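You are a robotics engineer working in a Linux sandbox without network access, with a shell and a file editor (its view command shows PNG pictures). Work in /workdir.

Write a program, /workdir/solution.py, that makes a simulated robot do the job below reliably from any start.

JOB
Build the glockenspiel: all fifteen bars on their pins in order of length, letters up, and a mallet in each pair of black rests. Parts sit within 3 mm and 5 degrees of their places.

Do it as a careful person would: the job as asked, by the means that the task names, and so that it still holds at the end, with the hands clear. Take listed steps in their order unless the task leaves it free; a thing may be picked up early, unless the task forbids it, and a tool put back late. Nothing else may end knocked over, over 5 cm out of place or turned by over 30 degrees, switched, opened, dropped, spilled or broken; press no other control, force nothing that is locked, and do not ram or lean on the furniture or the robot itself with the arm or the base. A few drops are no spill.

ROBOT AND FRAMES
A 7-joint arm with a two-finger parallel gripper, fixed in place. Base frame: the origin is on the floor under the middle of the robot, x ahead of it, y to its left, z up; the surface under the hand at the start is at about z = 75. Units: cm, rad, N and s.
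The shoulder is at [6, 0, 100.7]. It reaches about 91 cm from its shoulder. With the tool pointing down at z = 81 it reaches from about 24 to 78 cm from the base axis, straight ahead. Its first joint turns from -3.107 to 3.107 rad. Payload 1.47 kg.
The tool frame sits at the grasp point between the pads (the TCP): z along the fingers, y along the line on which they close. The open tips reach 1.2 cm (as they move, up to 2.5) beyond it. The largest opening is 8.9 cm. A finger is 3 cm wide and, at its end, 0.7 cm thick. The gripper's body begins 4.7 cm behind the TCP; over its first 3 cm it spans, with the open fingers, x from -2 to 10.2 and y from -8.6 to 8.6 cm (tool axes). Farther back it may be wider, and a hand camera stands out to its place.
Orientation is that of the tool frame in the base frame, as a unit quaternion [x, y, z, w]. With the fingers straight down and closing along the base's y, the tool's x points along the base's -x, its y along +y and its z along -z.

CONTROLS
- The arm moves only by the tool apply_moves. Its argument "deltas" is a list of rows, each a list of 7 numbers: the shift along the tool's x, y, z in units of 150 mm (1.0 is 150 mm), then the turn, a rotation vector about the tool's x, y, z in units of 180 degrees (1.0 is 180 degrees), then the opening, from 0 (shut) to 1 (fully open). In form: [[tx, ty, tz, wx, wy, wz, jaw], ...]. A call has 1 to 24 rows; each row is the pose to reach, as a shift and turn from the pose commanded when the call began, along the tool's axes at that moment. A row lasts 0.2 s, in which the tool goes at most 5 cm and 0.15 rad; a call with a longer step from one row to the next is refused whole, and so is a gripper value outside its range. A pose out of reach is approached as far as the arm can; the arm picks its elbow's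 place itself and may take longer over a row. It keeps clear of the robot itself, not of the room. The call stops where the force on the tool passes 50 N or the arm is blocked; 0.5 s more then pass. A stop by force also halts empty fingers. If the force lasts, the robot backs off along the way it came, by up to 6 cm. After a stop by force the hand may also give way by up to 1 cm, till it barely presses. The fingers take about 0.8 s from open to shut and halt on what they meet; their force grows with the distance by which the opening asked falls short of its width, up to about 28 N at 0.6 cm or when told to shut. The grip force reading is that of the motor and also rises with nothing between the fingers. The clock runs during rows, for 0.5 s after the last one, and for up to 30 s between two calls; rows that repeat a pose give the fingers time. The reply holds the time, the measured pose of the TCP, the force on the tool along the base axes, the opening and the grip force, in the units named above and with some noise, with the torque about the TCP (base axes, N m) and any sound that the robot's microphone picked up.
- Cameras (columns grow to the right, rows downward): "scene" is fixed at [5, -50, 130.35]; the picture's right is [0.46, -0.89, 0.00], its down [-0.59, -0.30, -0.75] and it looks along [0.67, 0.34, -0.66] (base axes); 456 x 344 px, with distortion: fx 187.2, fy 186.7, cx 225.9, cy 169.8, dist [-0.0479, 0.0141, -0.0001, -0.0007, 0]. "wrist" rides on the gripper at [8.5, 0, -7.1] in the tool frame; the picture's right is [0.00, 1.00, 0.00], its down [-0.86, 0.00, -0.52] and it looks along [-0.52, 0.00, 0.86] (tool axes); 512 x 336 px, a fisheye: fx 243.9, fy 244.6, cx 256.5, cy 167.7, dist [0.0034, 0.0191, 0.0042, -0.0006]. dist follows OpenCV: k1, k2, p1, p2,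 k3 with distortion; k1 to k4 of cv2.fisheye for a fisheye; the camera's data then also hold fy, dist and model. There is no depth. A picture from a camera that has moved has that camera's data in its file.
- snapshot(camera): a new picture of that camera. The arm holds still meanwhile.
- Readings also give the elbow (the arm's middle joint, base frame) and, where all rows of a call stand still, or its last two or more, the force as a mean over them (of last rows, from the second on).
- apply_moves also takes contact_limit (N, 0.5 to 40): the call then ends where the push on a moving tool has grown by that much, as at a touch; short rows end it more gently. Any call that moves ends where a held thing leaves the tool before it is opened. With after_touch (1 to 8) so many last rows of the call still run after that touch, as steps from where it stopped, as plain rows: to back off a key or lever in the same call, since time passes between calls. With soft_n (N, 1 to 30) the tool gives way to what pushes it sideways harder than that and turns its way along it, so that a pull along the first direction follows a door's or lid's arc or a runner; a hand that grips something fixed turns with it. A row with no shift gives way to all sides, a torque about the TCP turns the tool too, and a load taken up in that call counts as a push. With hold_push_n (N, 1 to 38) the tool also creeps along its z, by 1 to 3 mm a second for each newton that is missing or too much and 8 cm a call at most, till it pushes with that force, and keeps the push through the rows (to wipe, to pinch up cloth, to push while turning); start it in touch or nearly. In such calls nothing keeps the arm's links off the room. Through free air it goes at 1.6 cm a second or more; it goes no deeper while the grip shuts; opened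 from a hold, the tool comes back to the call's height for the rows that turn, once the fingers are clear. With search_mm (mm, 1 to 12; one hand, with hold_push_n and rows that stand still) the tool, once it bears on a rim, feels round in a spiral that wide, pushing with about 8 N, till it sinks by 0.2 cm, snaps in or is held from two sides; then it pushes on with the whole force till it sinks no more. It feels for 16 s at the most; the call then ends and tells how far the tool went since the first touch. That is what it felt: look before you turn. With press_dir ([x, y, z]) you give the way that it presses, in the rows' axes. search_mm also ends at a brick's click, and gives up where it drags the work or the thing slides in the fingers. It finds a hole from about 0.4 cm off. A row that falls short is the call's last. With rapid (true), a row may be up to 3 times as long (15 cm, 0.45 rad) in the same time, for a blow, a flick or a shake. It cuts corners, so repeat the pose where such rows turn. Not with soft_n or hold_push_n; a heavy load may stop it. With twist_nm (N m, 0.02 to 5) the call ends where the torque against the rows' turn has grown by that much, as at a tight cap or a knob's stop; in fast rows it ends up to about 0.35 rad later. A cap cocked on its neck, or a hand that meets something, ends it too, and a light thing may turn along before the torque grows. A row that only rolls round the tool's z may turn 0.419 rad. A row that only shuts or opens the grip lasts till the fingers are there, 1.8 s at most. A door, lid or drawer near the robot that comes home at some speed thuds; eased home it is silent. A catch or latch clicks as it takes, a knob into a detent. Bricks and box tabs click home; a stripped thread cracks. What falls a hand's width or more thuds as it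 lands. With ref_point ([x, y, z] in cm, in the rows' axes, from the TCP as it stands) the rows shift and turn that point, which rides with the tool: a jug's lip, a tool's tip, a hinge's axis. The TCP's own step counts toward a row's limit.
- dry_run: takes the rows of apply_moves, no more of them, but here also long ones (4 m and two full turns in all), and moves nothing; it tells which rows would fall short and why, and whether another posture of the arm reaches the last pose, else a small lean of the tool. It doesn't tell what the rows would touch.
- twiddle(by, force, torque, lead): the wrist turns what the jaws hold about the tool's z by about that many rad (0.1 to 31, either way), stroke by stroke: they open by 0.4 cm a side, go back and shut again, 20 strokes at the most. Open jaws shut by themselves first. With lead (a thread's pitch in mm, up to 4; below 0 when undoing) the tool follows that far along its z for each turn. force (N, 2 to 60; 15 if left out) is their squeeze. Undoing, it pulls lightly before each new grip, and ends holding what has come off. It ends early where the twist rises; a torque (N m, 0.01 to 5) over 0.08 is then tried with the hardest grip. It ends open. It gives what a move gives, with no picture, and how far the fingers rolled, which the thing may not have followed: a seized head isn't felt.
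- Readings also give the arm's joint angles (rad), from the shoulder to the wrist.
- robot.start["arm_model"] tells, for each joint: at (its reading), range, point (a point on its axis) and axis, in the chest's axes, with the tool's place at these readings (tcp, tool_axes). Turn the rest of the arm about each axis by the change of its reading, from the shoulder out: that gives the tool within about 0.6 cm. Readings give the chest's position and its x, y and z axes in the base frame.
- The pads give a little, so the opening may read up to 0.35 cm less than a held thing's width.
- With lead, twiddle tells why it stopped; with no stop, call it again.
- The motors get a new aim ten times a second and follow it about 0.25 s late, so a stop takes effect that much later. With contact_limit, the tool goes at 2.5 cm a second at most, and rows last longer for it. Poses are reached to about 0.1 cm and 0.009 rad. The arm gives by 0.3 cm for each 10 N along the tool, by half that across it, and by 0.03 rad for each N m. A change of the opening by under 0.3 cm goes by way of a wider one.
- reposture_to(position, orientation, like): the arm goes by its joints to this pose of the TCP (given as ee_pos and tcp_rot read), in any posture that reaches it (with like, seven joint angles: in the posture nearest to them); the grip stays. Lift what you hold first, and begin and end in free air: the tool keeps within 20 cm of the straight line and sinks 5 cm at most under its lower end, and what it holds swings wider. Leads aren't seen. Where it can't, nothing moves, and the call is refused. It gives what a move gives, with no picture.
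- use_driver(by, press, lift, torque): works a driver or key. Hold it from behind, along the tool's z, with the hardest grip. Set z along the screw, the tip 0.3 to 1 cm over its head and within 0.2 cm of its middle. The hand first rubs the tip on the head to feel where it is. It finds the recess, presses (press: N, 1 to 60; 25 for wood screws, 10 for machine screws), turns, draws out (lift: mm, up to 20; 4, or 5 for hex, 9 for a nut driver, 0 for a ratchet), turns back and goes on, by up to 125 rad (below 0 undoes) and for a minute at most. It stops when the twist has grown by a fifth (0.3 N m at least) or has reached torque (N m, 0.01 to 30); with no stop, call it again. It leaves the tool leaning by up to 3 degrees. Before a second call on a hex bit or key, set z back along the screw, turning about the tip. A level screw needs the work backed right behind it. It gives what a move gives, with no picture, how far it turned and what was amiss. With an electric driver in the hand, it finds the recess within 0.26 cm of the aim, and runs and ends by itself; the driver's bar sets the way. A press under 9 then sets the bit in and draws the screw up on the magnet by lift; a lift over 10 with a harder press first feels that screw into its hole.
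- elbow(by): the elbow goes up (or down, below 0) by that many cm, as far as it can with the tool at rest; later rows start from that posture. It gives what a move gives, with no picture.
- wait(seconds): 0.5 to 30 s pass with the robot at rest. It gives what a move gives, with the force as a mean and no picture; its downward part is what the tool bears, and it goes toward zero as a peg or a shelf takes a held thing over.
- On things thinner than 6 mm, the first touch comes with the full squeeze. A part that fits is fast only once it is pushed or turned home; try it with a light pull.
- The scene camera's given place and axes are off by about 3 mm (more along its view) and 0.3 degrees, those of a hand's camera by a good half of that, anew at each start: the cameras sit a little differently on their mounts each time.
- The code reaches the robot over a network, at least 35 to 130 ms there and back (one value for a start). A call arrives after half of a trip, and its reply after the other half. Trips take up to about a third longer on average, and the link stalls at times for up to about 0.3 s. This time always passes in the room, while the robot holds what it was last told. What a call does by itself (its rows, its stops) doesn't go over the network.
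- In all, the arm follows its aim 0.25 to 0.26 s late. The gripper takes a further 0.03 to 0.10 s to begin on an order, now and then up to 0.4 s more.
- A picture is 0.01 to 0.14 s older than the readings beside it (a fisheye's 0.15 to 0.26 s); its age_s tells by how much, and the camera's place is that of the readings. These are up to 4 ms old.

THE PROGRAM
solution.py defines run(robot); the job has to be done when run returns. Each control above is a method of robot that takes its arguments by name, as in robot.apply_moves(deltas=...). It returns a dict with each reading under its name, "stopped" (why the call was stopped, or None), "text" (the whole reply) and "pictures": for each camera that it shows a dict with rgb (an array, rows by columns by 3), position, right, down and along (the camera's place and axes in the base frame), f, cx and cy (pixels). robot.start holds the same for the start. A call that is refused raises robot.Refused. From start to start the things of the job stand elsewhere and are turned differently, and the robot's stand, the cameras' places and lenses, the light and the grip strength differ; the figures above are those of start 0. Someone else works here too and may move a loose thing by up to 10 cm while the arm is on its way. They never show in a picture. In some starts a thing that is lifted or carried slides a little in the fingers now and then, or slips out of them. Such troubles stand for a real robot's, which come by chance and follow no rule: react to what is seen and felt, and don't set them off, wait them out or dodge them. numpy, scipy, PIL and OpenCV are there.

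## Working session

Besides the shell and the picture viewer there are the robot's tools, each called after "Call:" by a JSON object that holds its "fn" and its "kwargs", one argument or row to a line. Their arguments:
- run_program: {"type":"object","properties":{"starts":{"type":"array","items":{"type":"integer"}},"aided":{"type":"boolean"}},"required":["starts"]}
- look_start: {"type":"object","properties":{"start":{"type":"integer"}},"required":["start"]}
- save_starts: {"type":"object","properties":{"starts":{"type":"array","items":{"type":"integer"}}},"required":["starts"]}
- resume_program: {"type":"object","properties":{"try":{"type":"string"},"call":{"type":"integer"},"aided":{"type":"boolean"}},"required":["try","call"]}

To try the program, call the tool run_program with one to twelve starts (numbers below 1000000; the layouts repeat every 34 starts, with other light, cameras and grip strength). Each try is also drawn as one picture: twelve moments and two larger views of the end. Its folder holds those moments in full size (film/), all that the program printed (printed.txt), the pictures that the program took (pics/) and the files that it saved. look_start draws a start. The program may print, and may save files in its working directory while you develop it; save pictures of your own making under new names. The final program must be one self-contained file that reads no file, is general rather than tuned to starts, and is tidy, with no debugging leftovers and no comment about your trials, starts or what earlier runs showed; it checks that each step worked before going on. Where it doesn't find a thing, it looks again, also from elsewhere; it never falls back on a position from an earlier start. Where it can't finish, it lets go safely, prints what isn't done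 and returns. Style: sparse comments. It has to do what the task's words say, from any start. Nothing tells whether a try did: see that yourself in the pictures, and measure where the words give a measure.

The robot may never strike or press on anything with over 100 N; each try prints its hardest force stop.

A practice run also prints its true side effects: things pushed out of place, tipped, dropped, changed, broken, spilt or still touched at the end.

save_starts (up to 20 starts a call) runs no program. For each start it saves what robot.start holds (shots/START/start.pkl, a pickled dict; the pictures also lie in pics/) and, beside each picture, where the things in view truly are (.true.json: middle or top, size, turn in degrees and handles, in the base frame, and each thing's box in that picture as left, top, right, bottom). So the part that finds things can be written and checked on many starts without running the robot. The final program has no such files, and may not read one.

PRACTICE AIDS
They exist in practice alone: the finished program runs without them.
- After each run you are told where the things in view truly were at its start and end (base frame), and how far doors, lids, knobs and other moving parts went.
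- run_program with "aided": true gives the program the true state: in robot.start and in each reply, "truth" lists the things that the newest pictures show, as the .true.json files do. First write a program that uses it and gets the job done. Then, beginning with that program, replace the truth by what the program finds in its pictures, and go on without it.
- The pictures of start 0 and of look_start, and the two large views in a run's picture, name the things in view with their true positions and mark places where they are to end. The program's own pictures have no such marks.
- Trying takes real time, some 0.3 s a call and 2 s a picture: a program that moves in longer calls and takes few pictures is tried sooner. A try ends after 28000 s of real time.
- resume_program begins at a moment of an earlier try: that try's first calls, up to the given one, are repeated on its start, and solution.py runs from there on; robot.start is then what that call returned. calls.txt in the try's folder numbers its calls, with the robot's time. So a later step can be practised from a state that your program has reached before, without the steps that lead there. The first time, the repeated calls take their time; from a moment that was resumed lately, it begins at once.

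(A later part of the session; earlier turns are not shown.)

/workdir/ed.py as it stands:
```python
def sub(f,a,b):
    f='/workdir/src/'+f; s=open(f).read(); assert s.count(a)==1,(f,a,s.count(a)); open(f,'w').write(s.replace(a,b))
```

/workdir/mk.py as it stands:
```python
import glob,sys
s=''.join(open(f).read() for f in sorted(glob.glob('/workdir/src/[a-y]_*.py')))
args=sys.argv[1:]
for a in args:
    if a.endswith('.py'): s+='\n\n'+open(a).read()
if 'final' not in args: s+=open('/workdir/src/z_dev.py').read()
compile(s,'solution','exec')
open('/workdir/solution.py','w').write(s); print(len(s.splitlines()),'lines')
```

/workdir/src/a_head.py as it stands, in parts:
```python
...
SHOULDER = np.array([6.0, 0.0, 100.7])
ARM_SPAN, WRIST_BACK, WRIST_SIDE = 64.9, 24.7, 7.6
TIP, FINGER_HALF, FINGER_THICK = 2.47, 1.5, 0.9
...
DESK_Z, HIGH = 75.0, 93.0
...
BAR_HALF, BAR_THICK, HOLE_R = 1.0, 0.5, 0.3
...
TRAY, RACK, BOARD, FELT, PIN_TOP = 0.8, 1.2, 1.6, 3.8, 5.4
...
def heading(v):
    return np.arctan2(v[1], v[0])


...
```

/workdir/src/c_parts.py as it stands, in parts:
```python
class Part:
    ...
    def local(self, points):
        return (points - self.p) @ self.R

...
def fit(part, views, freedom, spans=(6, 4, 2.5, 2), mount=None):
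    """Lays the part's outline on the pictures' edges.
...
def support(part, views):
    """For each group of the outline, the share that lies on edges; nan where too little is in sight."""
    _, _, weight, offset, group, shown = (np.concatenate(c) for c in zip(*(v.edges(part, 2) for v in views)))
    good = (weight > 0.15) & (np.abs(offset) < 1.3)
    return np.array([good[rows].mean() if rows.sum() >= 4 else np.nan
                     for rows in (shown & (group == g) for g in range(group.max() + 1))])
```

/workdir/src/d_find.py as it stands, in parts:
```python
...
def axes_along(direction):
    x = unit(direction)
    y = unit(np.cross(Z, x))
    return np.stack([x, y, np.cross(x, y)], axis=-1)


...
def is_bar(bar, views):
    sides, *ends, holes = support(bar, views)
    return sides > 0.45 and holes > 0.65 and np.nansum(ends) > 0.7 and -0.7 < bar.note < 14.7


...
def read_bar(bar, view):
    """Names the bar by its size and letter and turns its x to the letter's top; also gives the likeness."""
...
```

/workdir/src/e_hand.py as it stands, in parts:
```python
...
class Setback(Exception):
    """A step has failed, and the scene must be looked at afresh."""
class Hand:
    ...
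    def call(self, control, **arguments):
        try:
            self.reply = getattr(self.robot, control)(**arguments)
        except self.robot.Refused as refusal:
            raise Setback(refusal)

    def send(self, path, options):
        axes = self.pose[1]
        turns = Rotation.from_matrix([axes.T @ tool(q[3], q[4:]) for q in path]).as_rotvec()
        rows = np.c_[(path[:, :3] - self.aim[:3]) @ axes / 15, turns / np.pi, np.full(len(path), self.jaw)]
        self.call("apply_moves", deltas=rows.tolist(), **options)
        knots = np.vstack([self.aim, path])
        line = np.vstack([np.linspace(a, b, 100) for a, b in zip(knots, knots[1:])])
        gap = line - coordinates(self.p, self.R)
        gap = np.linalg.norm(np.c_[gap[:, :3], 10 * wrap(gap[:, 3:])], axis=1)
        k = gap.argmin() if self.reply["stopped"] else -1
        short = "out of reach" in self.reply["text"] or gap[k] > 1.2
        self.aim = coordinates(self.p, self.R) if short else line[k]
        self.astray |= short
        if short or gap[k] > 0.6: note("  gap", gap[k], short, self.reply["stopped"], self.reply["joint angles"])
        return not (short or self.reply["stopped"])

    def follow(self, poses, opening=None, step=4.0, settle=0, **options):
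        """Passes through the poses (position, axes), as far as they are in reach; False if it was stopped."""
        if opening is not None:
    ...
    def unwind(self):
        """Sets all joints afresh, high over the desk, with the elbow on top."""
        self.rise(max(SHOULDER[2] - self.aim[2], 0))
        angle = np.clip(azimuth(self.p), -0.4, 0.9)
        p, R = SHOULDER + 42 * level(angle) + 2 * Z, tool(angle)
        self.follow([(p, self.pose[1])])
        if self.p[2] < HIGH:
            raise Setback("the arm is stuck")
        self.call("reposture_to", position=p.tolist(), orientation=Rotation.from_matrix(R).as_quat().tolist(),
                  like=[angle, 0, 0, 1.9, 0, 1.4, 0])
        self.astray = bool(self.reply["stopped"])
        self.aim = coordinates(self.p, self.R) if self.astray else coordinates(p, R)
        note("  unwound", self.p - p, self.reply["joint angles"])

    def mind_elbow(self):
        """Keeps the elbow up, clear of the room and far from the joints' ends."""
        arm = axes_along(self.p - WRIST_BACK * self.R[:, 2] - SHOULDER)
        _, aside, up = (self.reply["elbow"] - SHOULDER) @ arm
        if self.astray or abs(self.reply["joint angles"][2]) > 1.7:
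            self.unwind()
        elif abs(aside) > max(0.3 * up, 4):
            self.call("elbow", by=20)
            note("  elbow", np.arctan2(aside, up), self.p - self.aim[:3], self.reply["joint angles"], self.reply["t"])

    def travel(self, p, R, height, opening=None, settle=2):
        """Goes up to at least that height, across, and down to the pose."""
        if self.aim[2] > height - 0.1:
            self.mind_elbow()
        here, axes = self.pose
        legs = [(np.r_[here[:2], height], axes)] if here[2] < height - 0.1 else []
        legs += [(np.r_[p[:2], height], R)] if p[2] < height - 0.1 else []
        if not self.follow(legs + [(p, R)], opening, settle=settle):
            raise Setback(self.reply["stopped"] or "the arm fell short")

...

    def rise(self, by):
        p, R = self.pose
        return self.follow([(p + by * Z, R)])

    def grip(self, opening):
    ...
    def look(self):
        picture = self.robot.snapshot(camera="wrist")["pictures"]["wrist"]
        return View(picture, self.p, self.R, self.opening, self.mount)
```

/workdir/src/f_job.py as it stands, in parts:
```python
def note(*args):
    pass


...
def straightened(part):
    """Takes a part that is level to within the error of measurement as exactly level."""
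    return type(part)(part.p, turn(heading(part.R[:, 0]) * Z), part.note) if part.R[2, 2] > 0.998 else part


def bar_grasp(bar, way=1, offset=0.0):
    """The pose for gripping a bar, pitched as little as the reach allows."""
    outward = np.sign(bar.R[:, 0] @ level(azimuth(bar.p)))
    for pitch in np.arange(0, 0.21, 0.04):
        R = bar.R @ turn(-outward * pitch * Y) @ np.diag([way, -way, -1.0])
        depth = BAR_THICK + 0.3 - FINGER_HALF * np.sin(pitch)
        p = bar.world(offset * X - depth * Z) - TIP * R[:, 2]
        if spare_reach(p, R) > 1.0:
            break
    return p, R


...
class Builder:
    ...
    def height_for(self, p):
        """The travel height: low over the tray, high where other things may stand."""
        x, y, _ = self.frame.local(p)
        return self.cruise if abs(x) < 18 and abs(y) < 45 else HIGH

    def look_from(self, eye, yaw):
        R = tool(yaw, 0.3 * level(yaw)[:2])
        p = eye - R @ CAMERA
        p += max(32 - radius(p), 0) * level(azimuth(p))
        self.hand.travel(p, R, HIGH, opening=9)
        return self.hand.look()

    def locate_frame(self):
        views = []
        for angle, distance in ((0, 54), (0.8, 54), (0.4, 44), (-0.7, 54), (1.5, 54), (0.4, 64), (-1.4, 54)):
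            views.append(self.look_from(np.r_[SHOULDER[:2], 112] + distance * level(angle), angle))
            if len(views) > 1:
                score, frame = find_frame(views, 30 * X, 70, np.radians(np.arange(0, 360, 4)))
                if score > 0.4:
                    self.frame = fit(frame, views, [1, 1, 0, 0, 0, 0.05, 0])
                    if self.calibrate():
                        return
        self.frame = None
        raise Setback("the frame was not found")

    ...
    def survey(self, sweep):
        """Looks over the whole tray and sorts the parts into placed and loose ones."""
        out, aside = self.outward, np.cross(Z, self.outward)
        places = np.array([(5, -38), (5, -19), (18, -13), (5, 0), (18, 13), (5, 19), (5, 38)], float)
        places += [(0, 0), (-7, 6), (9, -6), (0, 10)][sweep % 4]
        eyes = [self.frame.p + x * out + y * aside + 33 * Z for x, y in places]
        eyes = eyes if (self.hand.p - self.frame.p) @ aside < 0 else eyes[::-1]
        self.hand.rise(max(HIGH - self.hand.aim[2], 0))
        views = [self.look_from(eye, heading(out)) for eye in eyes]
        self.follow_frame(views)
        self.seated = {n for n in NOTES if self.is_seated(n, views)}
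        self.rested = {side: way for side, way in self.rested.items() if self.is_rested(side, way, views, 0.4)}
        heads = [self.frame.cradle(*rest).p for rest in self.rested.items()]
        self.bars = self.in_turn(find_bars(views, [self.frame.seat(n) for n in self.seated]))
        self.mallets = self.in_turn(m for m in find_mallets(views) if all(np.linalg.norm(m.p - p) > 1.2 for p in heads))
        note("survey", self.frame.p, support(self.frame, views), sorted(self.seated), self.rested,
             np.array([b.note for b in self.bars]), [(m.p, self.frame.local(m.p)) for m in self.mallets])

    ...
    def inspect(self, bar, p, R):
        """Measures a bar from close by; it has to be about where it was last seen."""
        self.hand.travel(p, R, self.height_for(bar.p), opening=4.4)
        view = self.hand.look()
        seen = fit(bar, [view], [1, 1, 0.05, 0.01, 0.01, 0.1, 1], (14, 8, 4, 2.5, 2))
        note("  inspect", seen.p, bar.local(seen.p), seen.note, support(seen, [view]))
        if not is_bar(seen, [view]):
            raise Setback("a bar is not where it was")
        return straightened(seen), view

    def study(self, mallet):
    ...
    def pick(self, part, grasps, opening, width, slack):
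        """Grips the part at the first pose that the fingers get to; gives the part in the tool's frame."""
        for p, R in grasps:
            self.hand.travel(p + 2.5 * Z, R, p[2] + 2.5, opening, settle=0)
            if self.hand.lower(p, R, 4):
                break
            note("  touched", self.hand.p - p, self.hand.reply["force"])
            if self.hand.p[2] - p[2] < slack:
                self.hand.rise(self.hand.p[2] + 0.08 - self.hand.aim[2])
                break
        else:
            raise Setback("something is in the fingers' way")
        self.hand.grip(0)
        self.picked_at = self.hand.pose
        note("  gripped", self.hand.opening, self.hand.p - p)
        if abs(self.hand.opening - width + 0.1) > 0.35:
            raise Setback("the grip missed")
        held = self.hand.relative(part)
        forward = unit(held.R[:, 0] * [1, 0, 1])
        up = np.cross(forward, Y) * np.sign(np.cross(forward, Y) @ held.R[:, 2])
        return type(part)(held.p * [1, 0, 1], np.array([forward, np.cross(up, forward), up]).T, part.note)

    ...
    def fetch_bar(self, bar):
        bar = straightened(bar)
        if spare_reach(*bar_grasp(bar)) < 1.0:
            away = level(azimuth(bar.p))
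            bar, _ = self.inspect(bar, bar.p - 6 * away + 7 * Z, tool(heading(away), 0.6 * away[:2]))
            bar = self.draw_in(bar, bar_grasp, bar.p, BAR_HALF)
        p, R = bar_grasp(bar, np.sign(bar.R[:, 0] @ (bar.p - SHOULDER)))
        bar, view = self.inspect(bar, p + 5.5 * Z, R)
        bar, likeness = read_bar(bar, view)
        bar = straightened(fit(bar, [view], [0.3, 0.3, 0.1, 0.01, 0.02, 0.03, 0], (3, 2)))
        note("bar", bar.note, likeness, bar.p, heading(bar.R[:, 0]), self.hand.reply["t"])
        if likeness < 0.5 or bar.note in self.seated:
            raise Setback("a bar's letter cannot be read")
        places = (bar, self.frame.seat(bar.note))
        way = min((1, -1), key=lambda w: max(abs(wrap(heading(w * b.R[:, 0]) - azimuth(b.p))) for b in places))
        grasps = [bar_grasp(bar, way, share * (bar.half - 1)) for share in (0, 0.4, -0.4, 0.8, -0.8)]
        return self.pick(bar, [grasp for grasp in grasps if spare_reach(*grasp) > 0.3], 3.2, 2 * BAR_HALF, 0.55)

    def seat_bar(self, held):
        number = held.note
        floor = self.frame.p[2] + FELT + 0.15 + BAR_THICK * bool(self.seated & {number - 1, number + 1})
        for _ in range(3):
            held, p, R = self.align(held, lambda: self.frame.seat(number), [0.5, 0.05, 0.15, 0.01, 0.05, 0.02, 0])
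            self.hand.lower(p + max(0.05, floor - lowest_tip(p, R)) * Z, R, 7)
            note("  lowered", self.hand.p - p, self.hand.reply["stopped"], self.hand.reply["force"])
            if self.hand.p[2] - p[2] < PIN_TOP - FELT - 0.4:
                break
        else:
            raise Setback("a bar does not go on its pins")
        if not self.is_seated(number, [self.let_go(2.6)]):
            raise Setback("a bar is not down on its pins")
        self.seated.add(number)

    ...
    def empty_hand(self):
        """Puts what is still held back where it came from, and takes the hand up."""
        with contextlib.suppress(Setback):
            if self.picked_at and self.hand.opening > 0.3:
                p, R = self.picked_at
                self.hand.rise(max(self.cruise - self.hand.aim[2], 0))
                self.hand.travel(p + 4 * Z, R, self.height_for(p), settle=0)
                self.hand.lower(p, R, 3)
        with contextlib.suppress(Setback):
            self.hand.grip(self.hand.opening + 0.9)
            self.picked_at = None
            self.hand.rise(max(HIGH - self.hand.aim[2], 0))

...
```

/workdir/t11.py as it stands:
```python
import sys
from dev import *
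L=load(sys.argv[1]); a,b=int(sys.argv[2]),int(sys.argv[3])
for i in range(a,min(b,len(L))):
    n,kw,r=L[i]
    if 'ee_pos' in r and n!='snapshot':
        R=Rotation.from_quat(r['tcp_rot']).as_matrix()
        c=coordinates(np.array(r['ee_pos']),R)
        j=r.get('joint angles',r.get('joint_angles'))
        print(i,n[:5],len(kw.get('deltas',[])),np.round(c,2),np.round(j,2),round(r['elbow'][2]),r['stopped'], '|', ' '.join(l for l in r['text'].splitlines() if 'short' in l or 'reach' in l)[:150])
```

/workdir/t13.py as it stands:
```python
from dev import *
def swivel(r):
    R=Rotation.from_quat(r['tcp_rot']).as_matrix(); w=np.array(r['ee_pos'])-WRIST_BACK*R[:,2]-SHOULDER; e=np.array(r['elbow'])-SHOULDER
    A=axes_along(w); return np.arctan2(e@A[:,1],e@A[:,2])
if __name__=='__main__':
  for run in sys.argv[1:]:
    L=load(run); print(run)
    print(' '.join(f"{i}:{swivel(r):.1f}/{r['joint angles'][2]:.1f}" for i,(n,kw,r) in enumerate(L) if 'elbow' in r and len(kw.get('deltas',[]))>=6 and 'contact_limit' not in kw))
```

View /workdir/v/o.png

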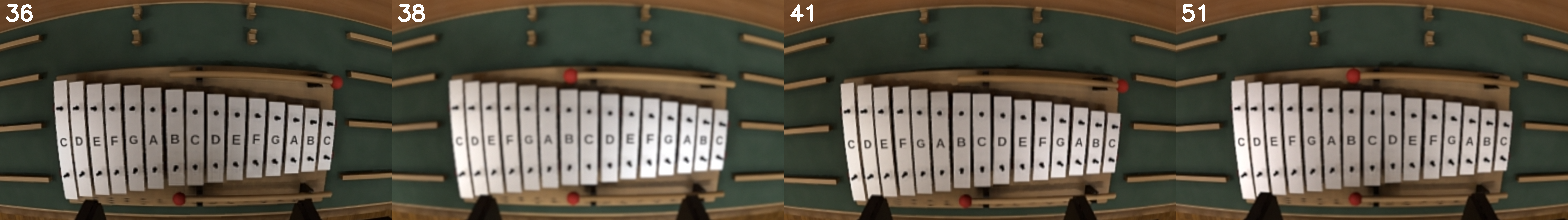

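```bash
cd /workdir; awk '$1>165 && $1<180' runs/012_start36/notes.txt | cut -c1-150; for s in 36 41; do echo == $s;  grep "elbow\|gripped\|correction" runs/012_start$s/notes.txt | sed -e 's/correction.*\] \[\(.*\)\]$/hover [\1]/' -e 's/\] \[.*//' | awk '{printf "%s; ", $0} END {print ""}' | tr -s ' ' | cut -c1-2200; done; python t13.py 012_start51; grep -h "bar 0.00" runs/012_start36/notes.txt; grep -h "bar 6.00" runs/012_start41/notes.txt; python t11.py 012_start36 39 40; python t11.py 012_start41 131 132
```

```text
 166   inspect [48.59 68.11 77.36] [ 0.03 -0.1   0.  ] 12.94 [1. 1. 1. 1.]
 167   elbow -0.31 [ 0.11 -0.11 -0.06] [0.88, 0.768, 0.141, 1.557, -0.309, 0.236, 0.222] 254.30
 170   drawn True 8.50 [48.45 61.02 79.74  1.55  0.01  0.5 ] [48.51 60.83 79.54] None
 173   inspect [48.38 59.19 77.37] [-0.03 -0.42  0.01] 12.85 [1. 1. 1. 1.]
 173 bar 13.00 0.93 [48.42 59.19 77.43] -0.02 268.10
 176   gripped 2.00 [ 0.08 -0.21 -0.38]
 178   in hand 0.94 [ 0.03 -0.    1.46] [0.05 0.07 1.55] [0.75 1.   1.   1.  ] 0.00 0.00
 178   frame [ 0.03 -0.01  0.  ] [0.91 0.97]
 178   correction [0.   0.06 0.09] [-0.    0.01  0.  ] [-0.32 -0.02 -0.06]
 179   lowered [-0.11 -0.03  1.33] None [3.5, 0.4, 1.3]
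== 36
 21 elbow -0.36 [-0.21 0.14 0.08; 38 gripped 2.02 [-0.04 -0.08 -0. ]; 47 elbow 0.37 [ 0.01 -0.12 0.08; 54 elbow -0.34 [-0.32 -0.49 -0.33; 61 elbow -0.35 [ 0.06 -0.15 -0.35; 64 gripped 2.04 [ 0.09 -0.1 -0.18]; 66 hover [-0.09 -0.2 -0.06]; 75 gripped 2.00 [-0.31 -0.14 -0.04]; 77 hover [-0.06 0.04 0.05]; 86 gripped 2.01 [ 0.05 -0.22 -0.09]; 88 hover [-0.33 -0.16 -0.05]; 97 gripped 1.99 [-0.26 -0.13 0.1 ]; 99 hover [-0.03 0.02 -0.13]; 108 gripped 2.00 [ 0.13 -0.16 -0.16]; 110 hover [ 0. -0.18 0.12]; 119 gripped 1.99 [-0.29 -0.2 0.11]; 121 hover [ 0.14 -0.1 0.1 ]; 130 gripped 2.00 [-0.24 -0.16 0.16]; 132 hover [-0.19 0.06 -0.08]; 147 gripped 1.99 [ 0.08 -0.18 -0.23]; 149 hover [-0.12 -0.08 -0.37]; 158 gripped 1.98 [-0.38 -0.2 0.06]; 160 hover [-0.13 -0.12 -0.03]; 167 elbow -0.31 [ 0.11 -0.11 -0.06; 176 gripped 2.00 [ 0.08 -0.21 -0.38]; 178 hover [-0.32 -0.02 -0.06]; 181 hover [-0.3 -0.11 0.01]; 184 hover [ 0.03 -0.08 -0.05]; 206 elbow -0.63 [-0.4 -0.05 0.08; 211 gripped 1.99 [-0.06 -0.23 -0.14]; 213 hover [-0.01 -0.36 0.24]; 228 gripped 2.00 [-0.04 -0.16 -0.13]; 230 hover [-0.27 -0.11 -0.03]; 239 gripped 2.01 [-0.3 -0.04 0.2 ]; 241 hover [ 0.05 -0.01 -0.14]; 256 gripped 1.99 [ 0.16 -0.19 -0.1 ]; 258 hover [-0.25 0. -0.06]; 267 gripped 2.01 [-0.36 -0.02 0.17]; 269 hover [-0.45 0.02 -0.18]; 278 gripped 1.99 [-0.27 -0.11 0.11]; 280 hover [-0.05 -0.01 -0.19]; 289 elbow -0.30 [-0.03 -0.07 -0.14; 292 gripped 0.79 [-0.05 -0.07 -0.03]; 294 hover [ 0.02 -0.01 -0.04]; 307 gripped 0.81 [-0.29 -0.18 -0.13]; 309 hover [-0.17 0. -0.07]; 318 elbow -0.32 [-0.48 0.1 0.21; 
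== 41
 23 elbow -0.40 [0.03 0.15 0.03; 34 elbow -0.45 [-0.16 0.2 -0.04; 37 elbow -0.40 [-0.02 0.23 -0.01; 40 gripped 1.99 [-0.08 -0.07 -0.07]; 42 hover [ 0.15 0.03 -0.24]; 51 gripped 2.00 [ 0.01 -0.08 0.06]; 53 hover [-0.01 -0.02 0.08]; 60 elbow -0.39 [ 0.21 -0.25 0.28; 63 gripped 1.97 [0.01 0.05 0.03]; 65 hover [0.21 0. 0.14]; 74 gripped 1.98 [-0.06 0.05 0.03]; 76 hover [ 0.1 -0.01 0.07]; 83 elbow -0.30 [-0. -0.03 0.16; 86 gripped 2.02 [0.02 0.04 0.09]; 88 hover [-0.18 -0.01 -0.16]; 97 gripped 1.98 [ 0.04 -0.04 0.02]; 99 hover [-0.12 0.14 0.04]; 108 gripped 1.99 [-0.01 0.05 0.07]; 110 hover [-0.01 -0.08 -0.05]; 119 gripped 2.00 [-0.01 -0.06 0.05]; 121 hover [-0.04 0. 0.14]; 130 gripped 2.00 [-0.02 -0.08 0.14]; 137 elbow -0.41 [-0.27 0.02 -0.07; 144 elbow 0.39 [ 0.17 -0.11 0.07; 153 elbow -0.41 [-0.04 0.1 -0.52; 162 gripped 2.00 [-0.03 -0.11 -0.48]; 164 hover [-0.09 0.04 -0.22]; 173 gripped 2.01 [-0.11 -0.06 -0.27]; 175 hover [-0.09 0.05 -0.35]; 199 elbow -0.69 [-0.09 0.25 -0. ; 210 gripped 1.98 [ 0.04 -0.08 -0.39]; 212 hover [ 0.03 -0.02 -0.42]; 221 gripped 2.00 [-0.2 -0.13 -0.05]; 223 hover [ 0.15 -0.31 -0.18]; 238 gripped 1.97 [ 0.03 -0.07 -0.38]; 240 hover [-0.16 -0.17 -0.3 ]; 249 gripped 2.00 [-0.14 -0.07 -0.2 ]; 251 hover [-0.14 0.12 -0.14]; 260 gripped 2.00 [-0.18 -0.06 0.01]; 262 hover [-0.39 -0.11 -0.27]; 273 gripped 0.75 [-0.09 -0.03 -0.28]; 275 hover [-0.23 0.02 -0.19]; 288 gripped 0.81 [-0.07 -0.14 -0.09]; 290 hover [-0.21 0.06 -0.36]; 299 elbow -0.48 [-0.18 -0.01 0.12; 302 elbow 0.41 [0.16 0.04 0.02; 307 elbow 0.30 [ 0.11 0.29 -0.16; 
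012_start51
2:-0.1/-0.3 4:-0.1/-0.4 6:-0.0/-0.0 8:-0.0/0.1 10:-0.1/0.3 12:-0.0/0.2 14:0.0/0.3 16:-0.1/0.3 19:-0.4/0.4 21:-0.2/0.5 23:-0.2/0.5 25:0.1/0.5 27:0.0/0.2 29:0.1/0.1 31:-0.3/-0.3 33:-0.3/0.4 39:-0.1/0.2 45:-0.1/-0.2 50:-0.1/0.2 56:-0.2/0.1 61:0.0/0.1 67:0.0/-0.1 72:0.0/0.0 78:-0.2/0.2 83:-0.0/0.2 89:-0.1/-0.2 94:-0.1/0.3 100:0.0/-0.1 105:0.0/0.2 111:-0.2/0.2 117:-0.2/0.1 122:-0.1/0.1 128:-0.2/-0.4 133:-0.0/0.1 139:-0.1/0.1 145:-0.1/0.0 150:-0.0/-0.1 156:0.0/-0.5 161:-0.0/0.0 167:-0.3/-0.6 172:-0.0/0.0 178:-0.1/0.2 184:-0.1/0.1 189:-0.0/0.0 195:-0.2/0.2 197:-1.2/1.0 201:-0.2/0.2 206:0.0/0.2 212:0.0/-0.4 217:0.0/0.1 223:-0.0/0.1 230:0.0/0.2 237:-0.0/0.1 244:-0.0/0.1 252:-0.1/-0.2 254:0.3/0.3 256:0.1/0.4 258:0.2/0.7 260:-0.4/0.8 263:-0.3/0.7 265:-0.4/0.5
  35 bar 0.00 0.95 [34.05  7.95 77.54] -0.05 51.50
 275 bar 0.00 0.93 [34.04  8.05 77.52] -0.01 443.40
 127 bar 6.00 0.95 [34.13 -7.19 77.46] -0.02 189.60
 257 bar 6.00 0.91 [34.38 -5.79 77.46] 0.01 390.40
39 apply 16 [34.51 19.72 85.55 -0.05 -0.   -0.01] [ 0.36 -0.24  0.26  2.64  0.08  0.74  0.59] 130 stopped in row 7: the held thing left the tool; the commanded pose is now the measured one | 
131 apply 15 [34.78  6.15 85.3  -0.02 -0.   -0.  ] [ 0.34 -0.43 -0.14  2.81 -0.09  0.76  0.3 ] 130 stopped in row 7: the held thing left the tool; the commanded pose is now the measured one | 
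```

```bash
cd /workdir; python - <<'E'
from ed import sub
sub('e_hand.py','''        self.astray |= short
        if short or gap[k] > 0.6: note("  gap", gap[k], short, self.reply["stopped"], self.reply["joint angles"])
        return not (short or self.reply["stopped"])
''','''        if short or gap[k] > 0.6: note("  gap", gap[k], short, self.reply["stopped"], self.reply["joint angles"])
        arrived = not (short or self.reply["stopped"])
        self.astray |= not arrived
        return arrived
''')
sub('e_hand.py','''        """Keeps the elbow up, clear of the room and far from the joints' ends."""
        arm = axes_along(self.p - WRIST_BACK * self.R[:, 2] - SHOULDER)
        _, aside, up = (self.reply["elbow"] - SHOULDER) @ arm
        if self.astray or abs(self.reply["joint angles"][2]) > 1.7:
            self.unwind()
        elif abs(aside) > max(0.3 * up, 4):
            self.call("elbow", by=20)
            note("  elbow", np.arctan2(aside, up), self.p - self.aim[:3], self.reply["joint angles"], self.reply["t"])
''','''        """Unwinds the arm if the elbow has wandered sideways, or a stop has left the commanded pose in doubt."""
        aside = axes_along(self.p - WRIST_BACK * self.R[:, 2] - SHOULDER)[:, 1]
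        if self.astray or abs((self.reply["elbow"] - SHOULDER) @ aside) > 17 or abs(self.reply["joint angles"][2]) > 1.4:
            self.unwind()
''')
sub('e_hand.py','''        if self.aim[2] > height - 0.1:
            self.mind_elbow()
''','')
sub('e_hand.py','''        self.rise(max(SHOULDER[2] - self.aim[2], 0))
''','''        self.rise_to(HIGH)
''')
sub('e_hand.py','''    def rise(self, by):
        p, R = self.pose
        return self.follow([(p + by * Z, R)])
''','''    def rise_to(self, z):
        p, R = self.pose
        if p[2] < z:
            self.follow([(np.r_[p[:2], z], R)])
''')
sub('f_job.py','''        self.hand.travel(p, R, HIGH, opening=9)
''','''        self.hand.mind_elbow()
        self.hand.travel(p, R, HIGH, opening=9)
''')
sub('f_job.py','''        self.hand.rise(max(HIGH - self.hand.aim[2], 0))
        views''','''        views''')
sub('f_job.py','''        """Measures a bar from close by; it has to be about where it was last seen."""
        self.hand.travel(p, R, self.height_for(bar.p), opening=4.4)
        view = self.hand.look()
        seen = fit(bar, [view], [1, 1, 0.05, 0.01, 0.01, 0.1, 1], (14, 8, 4, 2.5, 2))
        note("  inspect", seen.p, bar.local(seen.p), seen.note, support(seen, [view]))
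        if not is_bar(seen, [view]):
            raise Setback("a bar is not where it was")
        return straightened(seen), view
''','''        """Measures and reads a bar from close by; it has to be about where it was last seen."""
        self.hand.mind_elbow()
        self.hand.travel(p, R, self.height_for(bar.p), opening=4.4)
        view = self.hand.look()
        seen = fit(bar, [view], [1, 1, 0.4, 0.01, 0.01, 0.1, 1], (14, 8, 4, 2.5, 2))
        note("  inspect", seen.p, bar.local(seen.p), seen.note, support(seen, [view]))
        if not is_bar(seen, [view]):
            raise Setback("a bar is not where it was")
        seen, likeness = read_bar(seen, view)
        seen = fit(seen, [view], [0.3, 0.3, 0.3, 0.01, 0.02, 0.03, 0], (4, 3, 2))
        note("bar", seen.note, likeness, seen.p, heading(seen.R[:, 0]), support(seen, [view]), self.hand.reply["t"])
        if likeness < 0.5 or seen.note in self.seated or not is_bar(seen, [view]):
            raise Setback("a bar's letter cannot be read")
        return straightened(seen)
''')
sub('f_job.py','''        views = []
        for shift, height in''','''        views = []
        self.hand.mind_elbow()
        for shift, height in''')
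sub('f_job.py','self.hand.rise(self.hand.p[2] + 0.08 - self.hand.aim[2])','self.hand.rise_to(self.hand.p[2] + 0.08)')
sub('f_job.py','bar, _ = self.inspect(bar, bar.p - 6','bar = self.inspect(bar, bar.p - 6')
sub('f_job.py','''        bar, view = self.inspect(bar, p + 5.5 * Z, R)
        bar, likeness = read_bar(bar, view)
        bar = straightened(fit(bar, [view], [0.3, 0.3, 0.1, 0.01, 0.02, 0.03, 0], (3, 2)))
        note("bar", bar.note, likeness, bar.p, heading(bar.R[:, 0]), self.hand.reply["t"])
        if likeness < 0.5 or bar.note in self.seated:
            raise Setback("a bar's letter cannot be read")
''','''        bar = self.inspect(bar, p + 5.5 * Z, R)
''')
sub('f_job.py','FELT + 0.15 + BAR_THICK','FELT + 0.1 + BAR_THICK')
sub('f_job.py','< PIN_TOP - FELT - 0.4:','< PIN_TOP - FELT - 0.3:')
sub('f_job.py','BAR_THICK + 0.3 - FINGER_HALF','BAR_THICK + 0.25 - FINGER_HALF')
sub('f_job.py','''                self.hand.rise(max(self.cruise - self.hand.aim[2], 0))
''','''                self.hand.rise_to(self.cruise)
                self.hand.mind_elbow()
''')
sub('f_job.py','self.hand.rise(max(HIGH - self.hand.aim[2], 0))','self.hand.rise_to(HIGH)')
E
grep -n "rise(" src/*.py; python mk.py; grep -h "prongs\|choices\|touched" runs/012_*/notes.txt | cut -c1-170; grep -h -A1 "^ *[0-9]* mallet" runs/012_*/notes.txt | grep " mallet" | cut -c1-150
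```

```text
1119 lines
 288   choices [(array([7., 0.]), 0.0), (array([6., 0.]), 0.01), (array([8.2, 0. ]), 0.01), (array([ 7. , -0.3]), 0.03)]
 299   prongs [ 8.27 11.91] [90.77 75.49] [ 8.43 15.75]
 304   choices [(array([7. , 0.3]), 0.03), (array([6. , 0.3]), 0.04), (array([8.2, 0.3]), 0.04), (array([5. , 0.3]), 0.14)]
 314   prongs [26.76  6.52] [119.18 108.24] [28.12 10.38]
 207   choices [(array([13.,  0.]), 0.21), (array([13. , -0.3]), 0.24), (array([13. ,  0.3]), 0.31), (array([5. , 0.3]), 0.53)]
 209   touched [-0.05 -0.01  0.19] [0.1, 0.1, 0.5]
 224   prongs [ 8.03 22.68] [70.22 96.57] [13.38 23.81]
 228   choices [(array([7., 0.]), 0.0), (array([6., 0.]), 0.01), (array([8.2, 0. ]), 0.01), (array([5., 0.]), 0.02)]
 238   prongs [11.6  31.78] [ 98.7  121.33] [12.56 29.91]
 270   choices [(array([7., 0.]), 0.0), (array([6., 0.]), 0.01), (array([8.2, 0. ]), 0.01), (array([ 7. , -0.3]), 0.03)]
 280   prongs [ 7.21 11.71] [85.51 97.18] [11.46 16.97]
 285   choices [(array([6. , 0.3]), 0.06), (array([5. , 0.3]), 0.07), (array([7. , 0.3]), 0.08), (array([8.2, 0.3]), 0.16)]
 295   prongs [27.21  9.36] [110.79 100.71] [29.2  11.62]
 226   choices [(array([7., 0.]), 0.0), (array([6., 0.]), 0.01), (array([8.2, 0. ]), 0.01), (array([ 7. , -0.3]), 0.03)]
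 236   prongs [ 9.33 11.7 ] [113.45  78.15] [10.61 14.44]
 240   choices [(array([7., 0.]), 0.0), (array([6., 0.]), 0.01), (array([8.2, 0. ]), 0.01), (array([5., 0.]), 0.02)]
 250   prongs [ 6.45 15.93] [113.52  94.07] [ 8.69 17.44]
 288 mallet [49.37 43.   77.32] [ 0.  1. -0.] [-0.   -0.1  -0.09] [1.   0.95] 463.00
 304 mallet [53.03 22.86 77.32] [-0.   -1.   -0.01] [ 0.01  0.09 -0.06] [1.   0.89] 487.70
 207 mallet [50.57 32.99 76.72] [-0.06  1.    0.04] [ 0.02 -0.02  0.01] [1.   0.96] 312.90
 228 mallet [58.73  3.17 75.81] [-0.02  1.    0.04] [ 0.01 -0.04 -0.39] [0.85 0.88] 341.70
 270 mallet [56.61 26.78 75.67] [ 0.02 -1.    0.04] [-11.28  -7.3   -1.65] [0.95 0.61] 410.20
 270 mallet [49.45 38.05 77.39] [0.01 1.   0.01] [-0.03 -0.09  0.  ] [1.  0.9] 410.20
 285 mallet [56.51 27.02 75.76] [ 0.03 -1.    0.04] [ 0.04  0.07 -0.15] [1.   0.53] 433.70
 226 mallet [58.2  41.69 75.83] [ 0.09  1.   -0.  ] [-1.44 -8.98 -1.59] [0.9  0.58] 381.90
 226 mallet [49.27 43.11 77.4 ] [ 0.  1. -0.] [-0.02 -0.05 -0.03] [1.   0.95] 381.90
 240 mallet [58.16 41.73 75.85] [0.11 0.99 0.02] [-0.   -0.02  0.02] [0.97 0.63] 402.30
```

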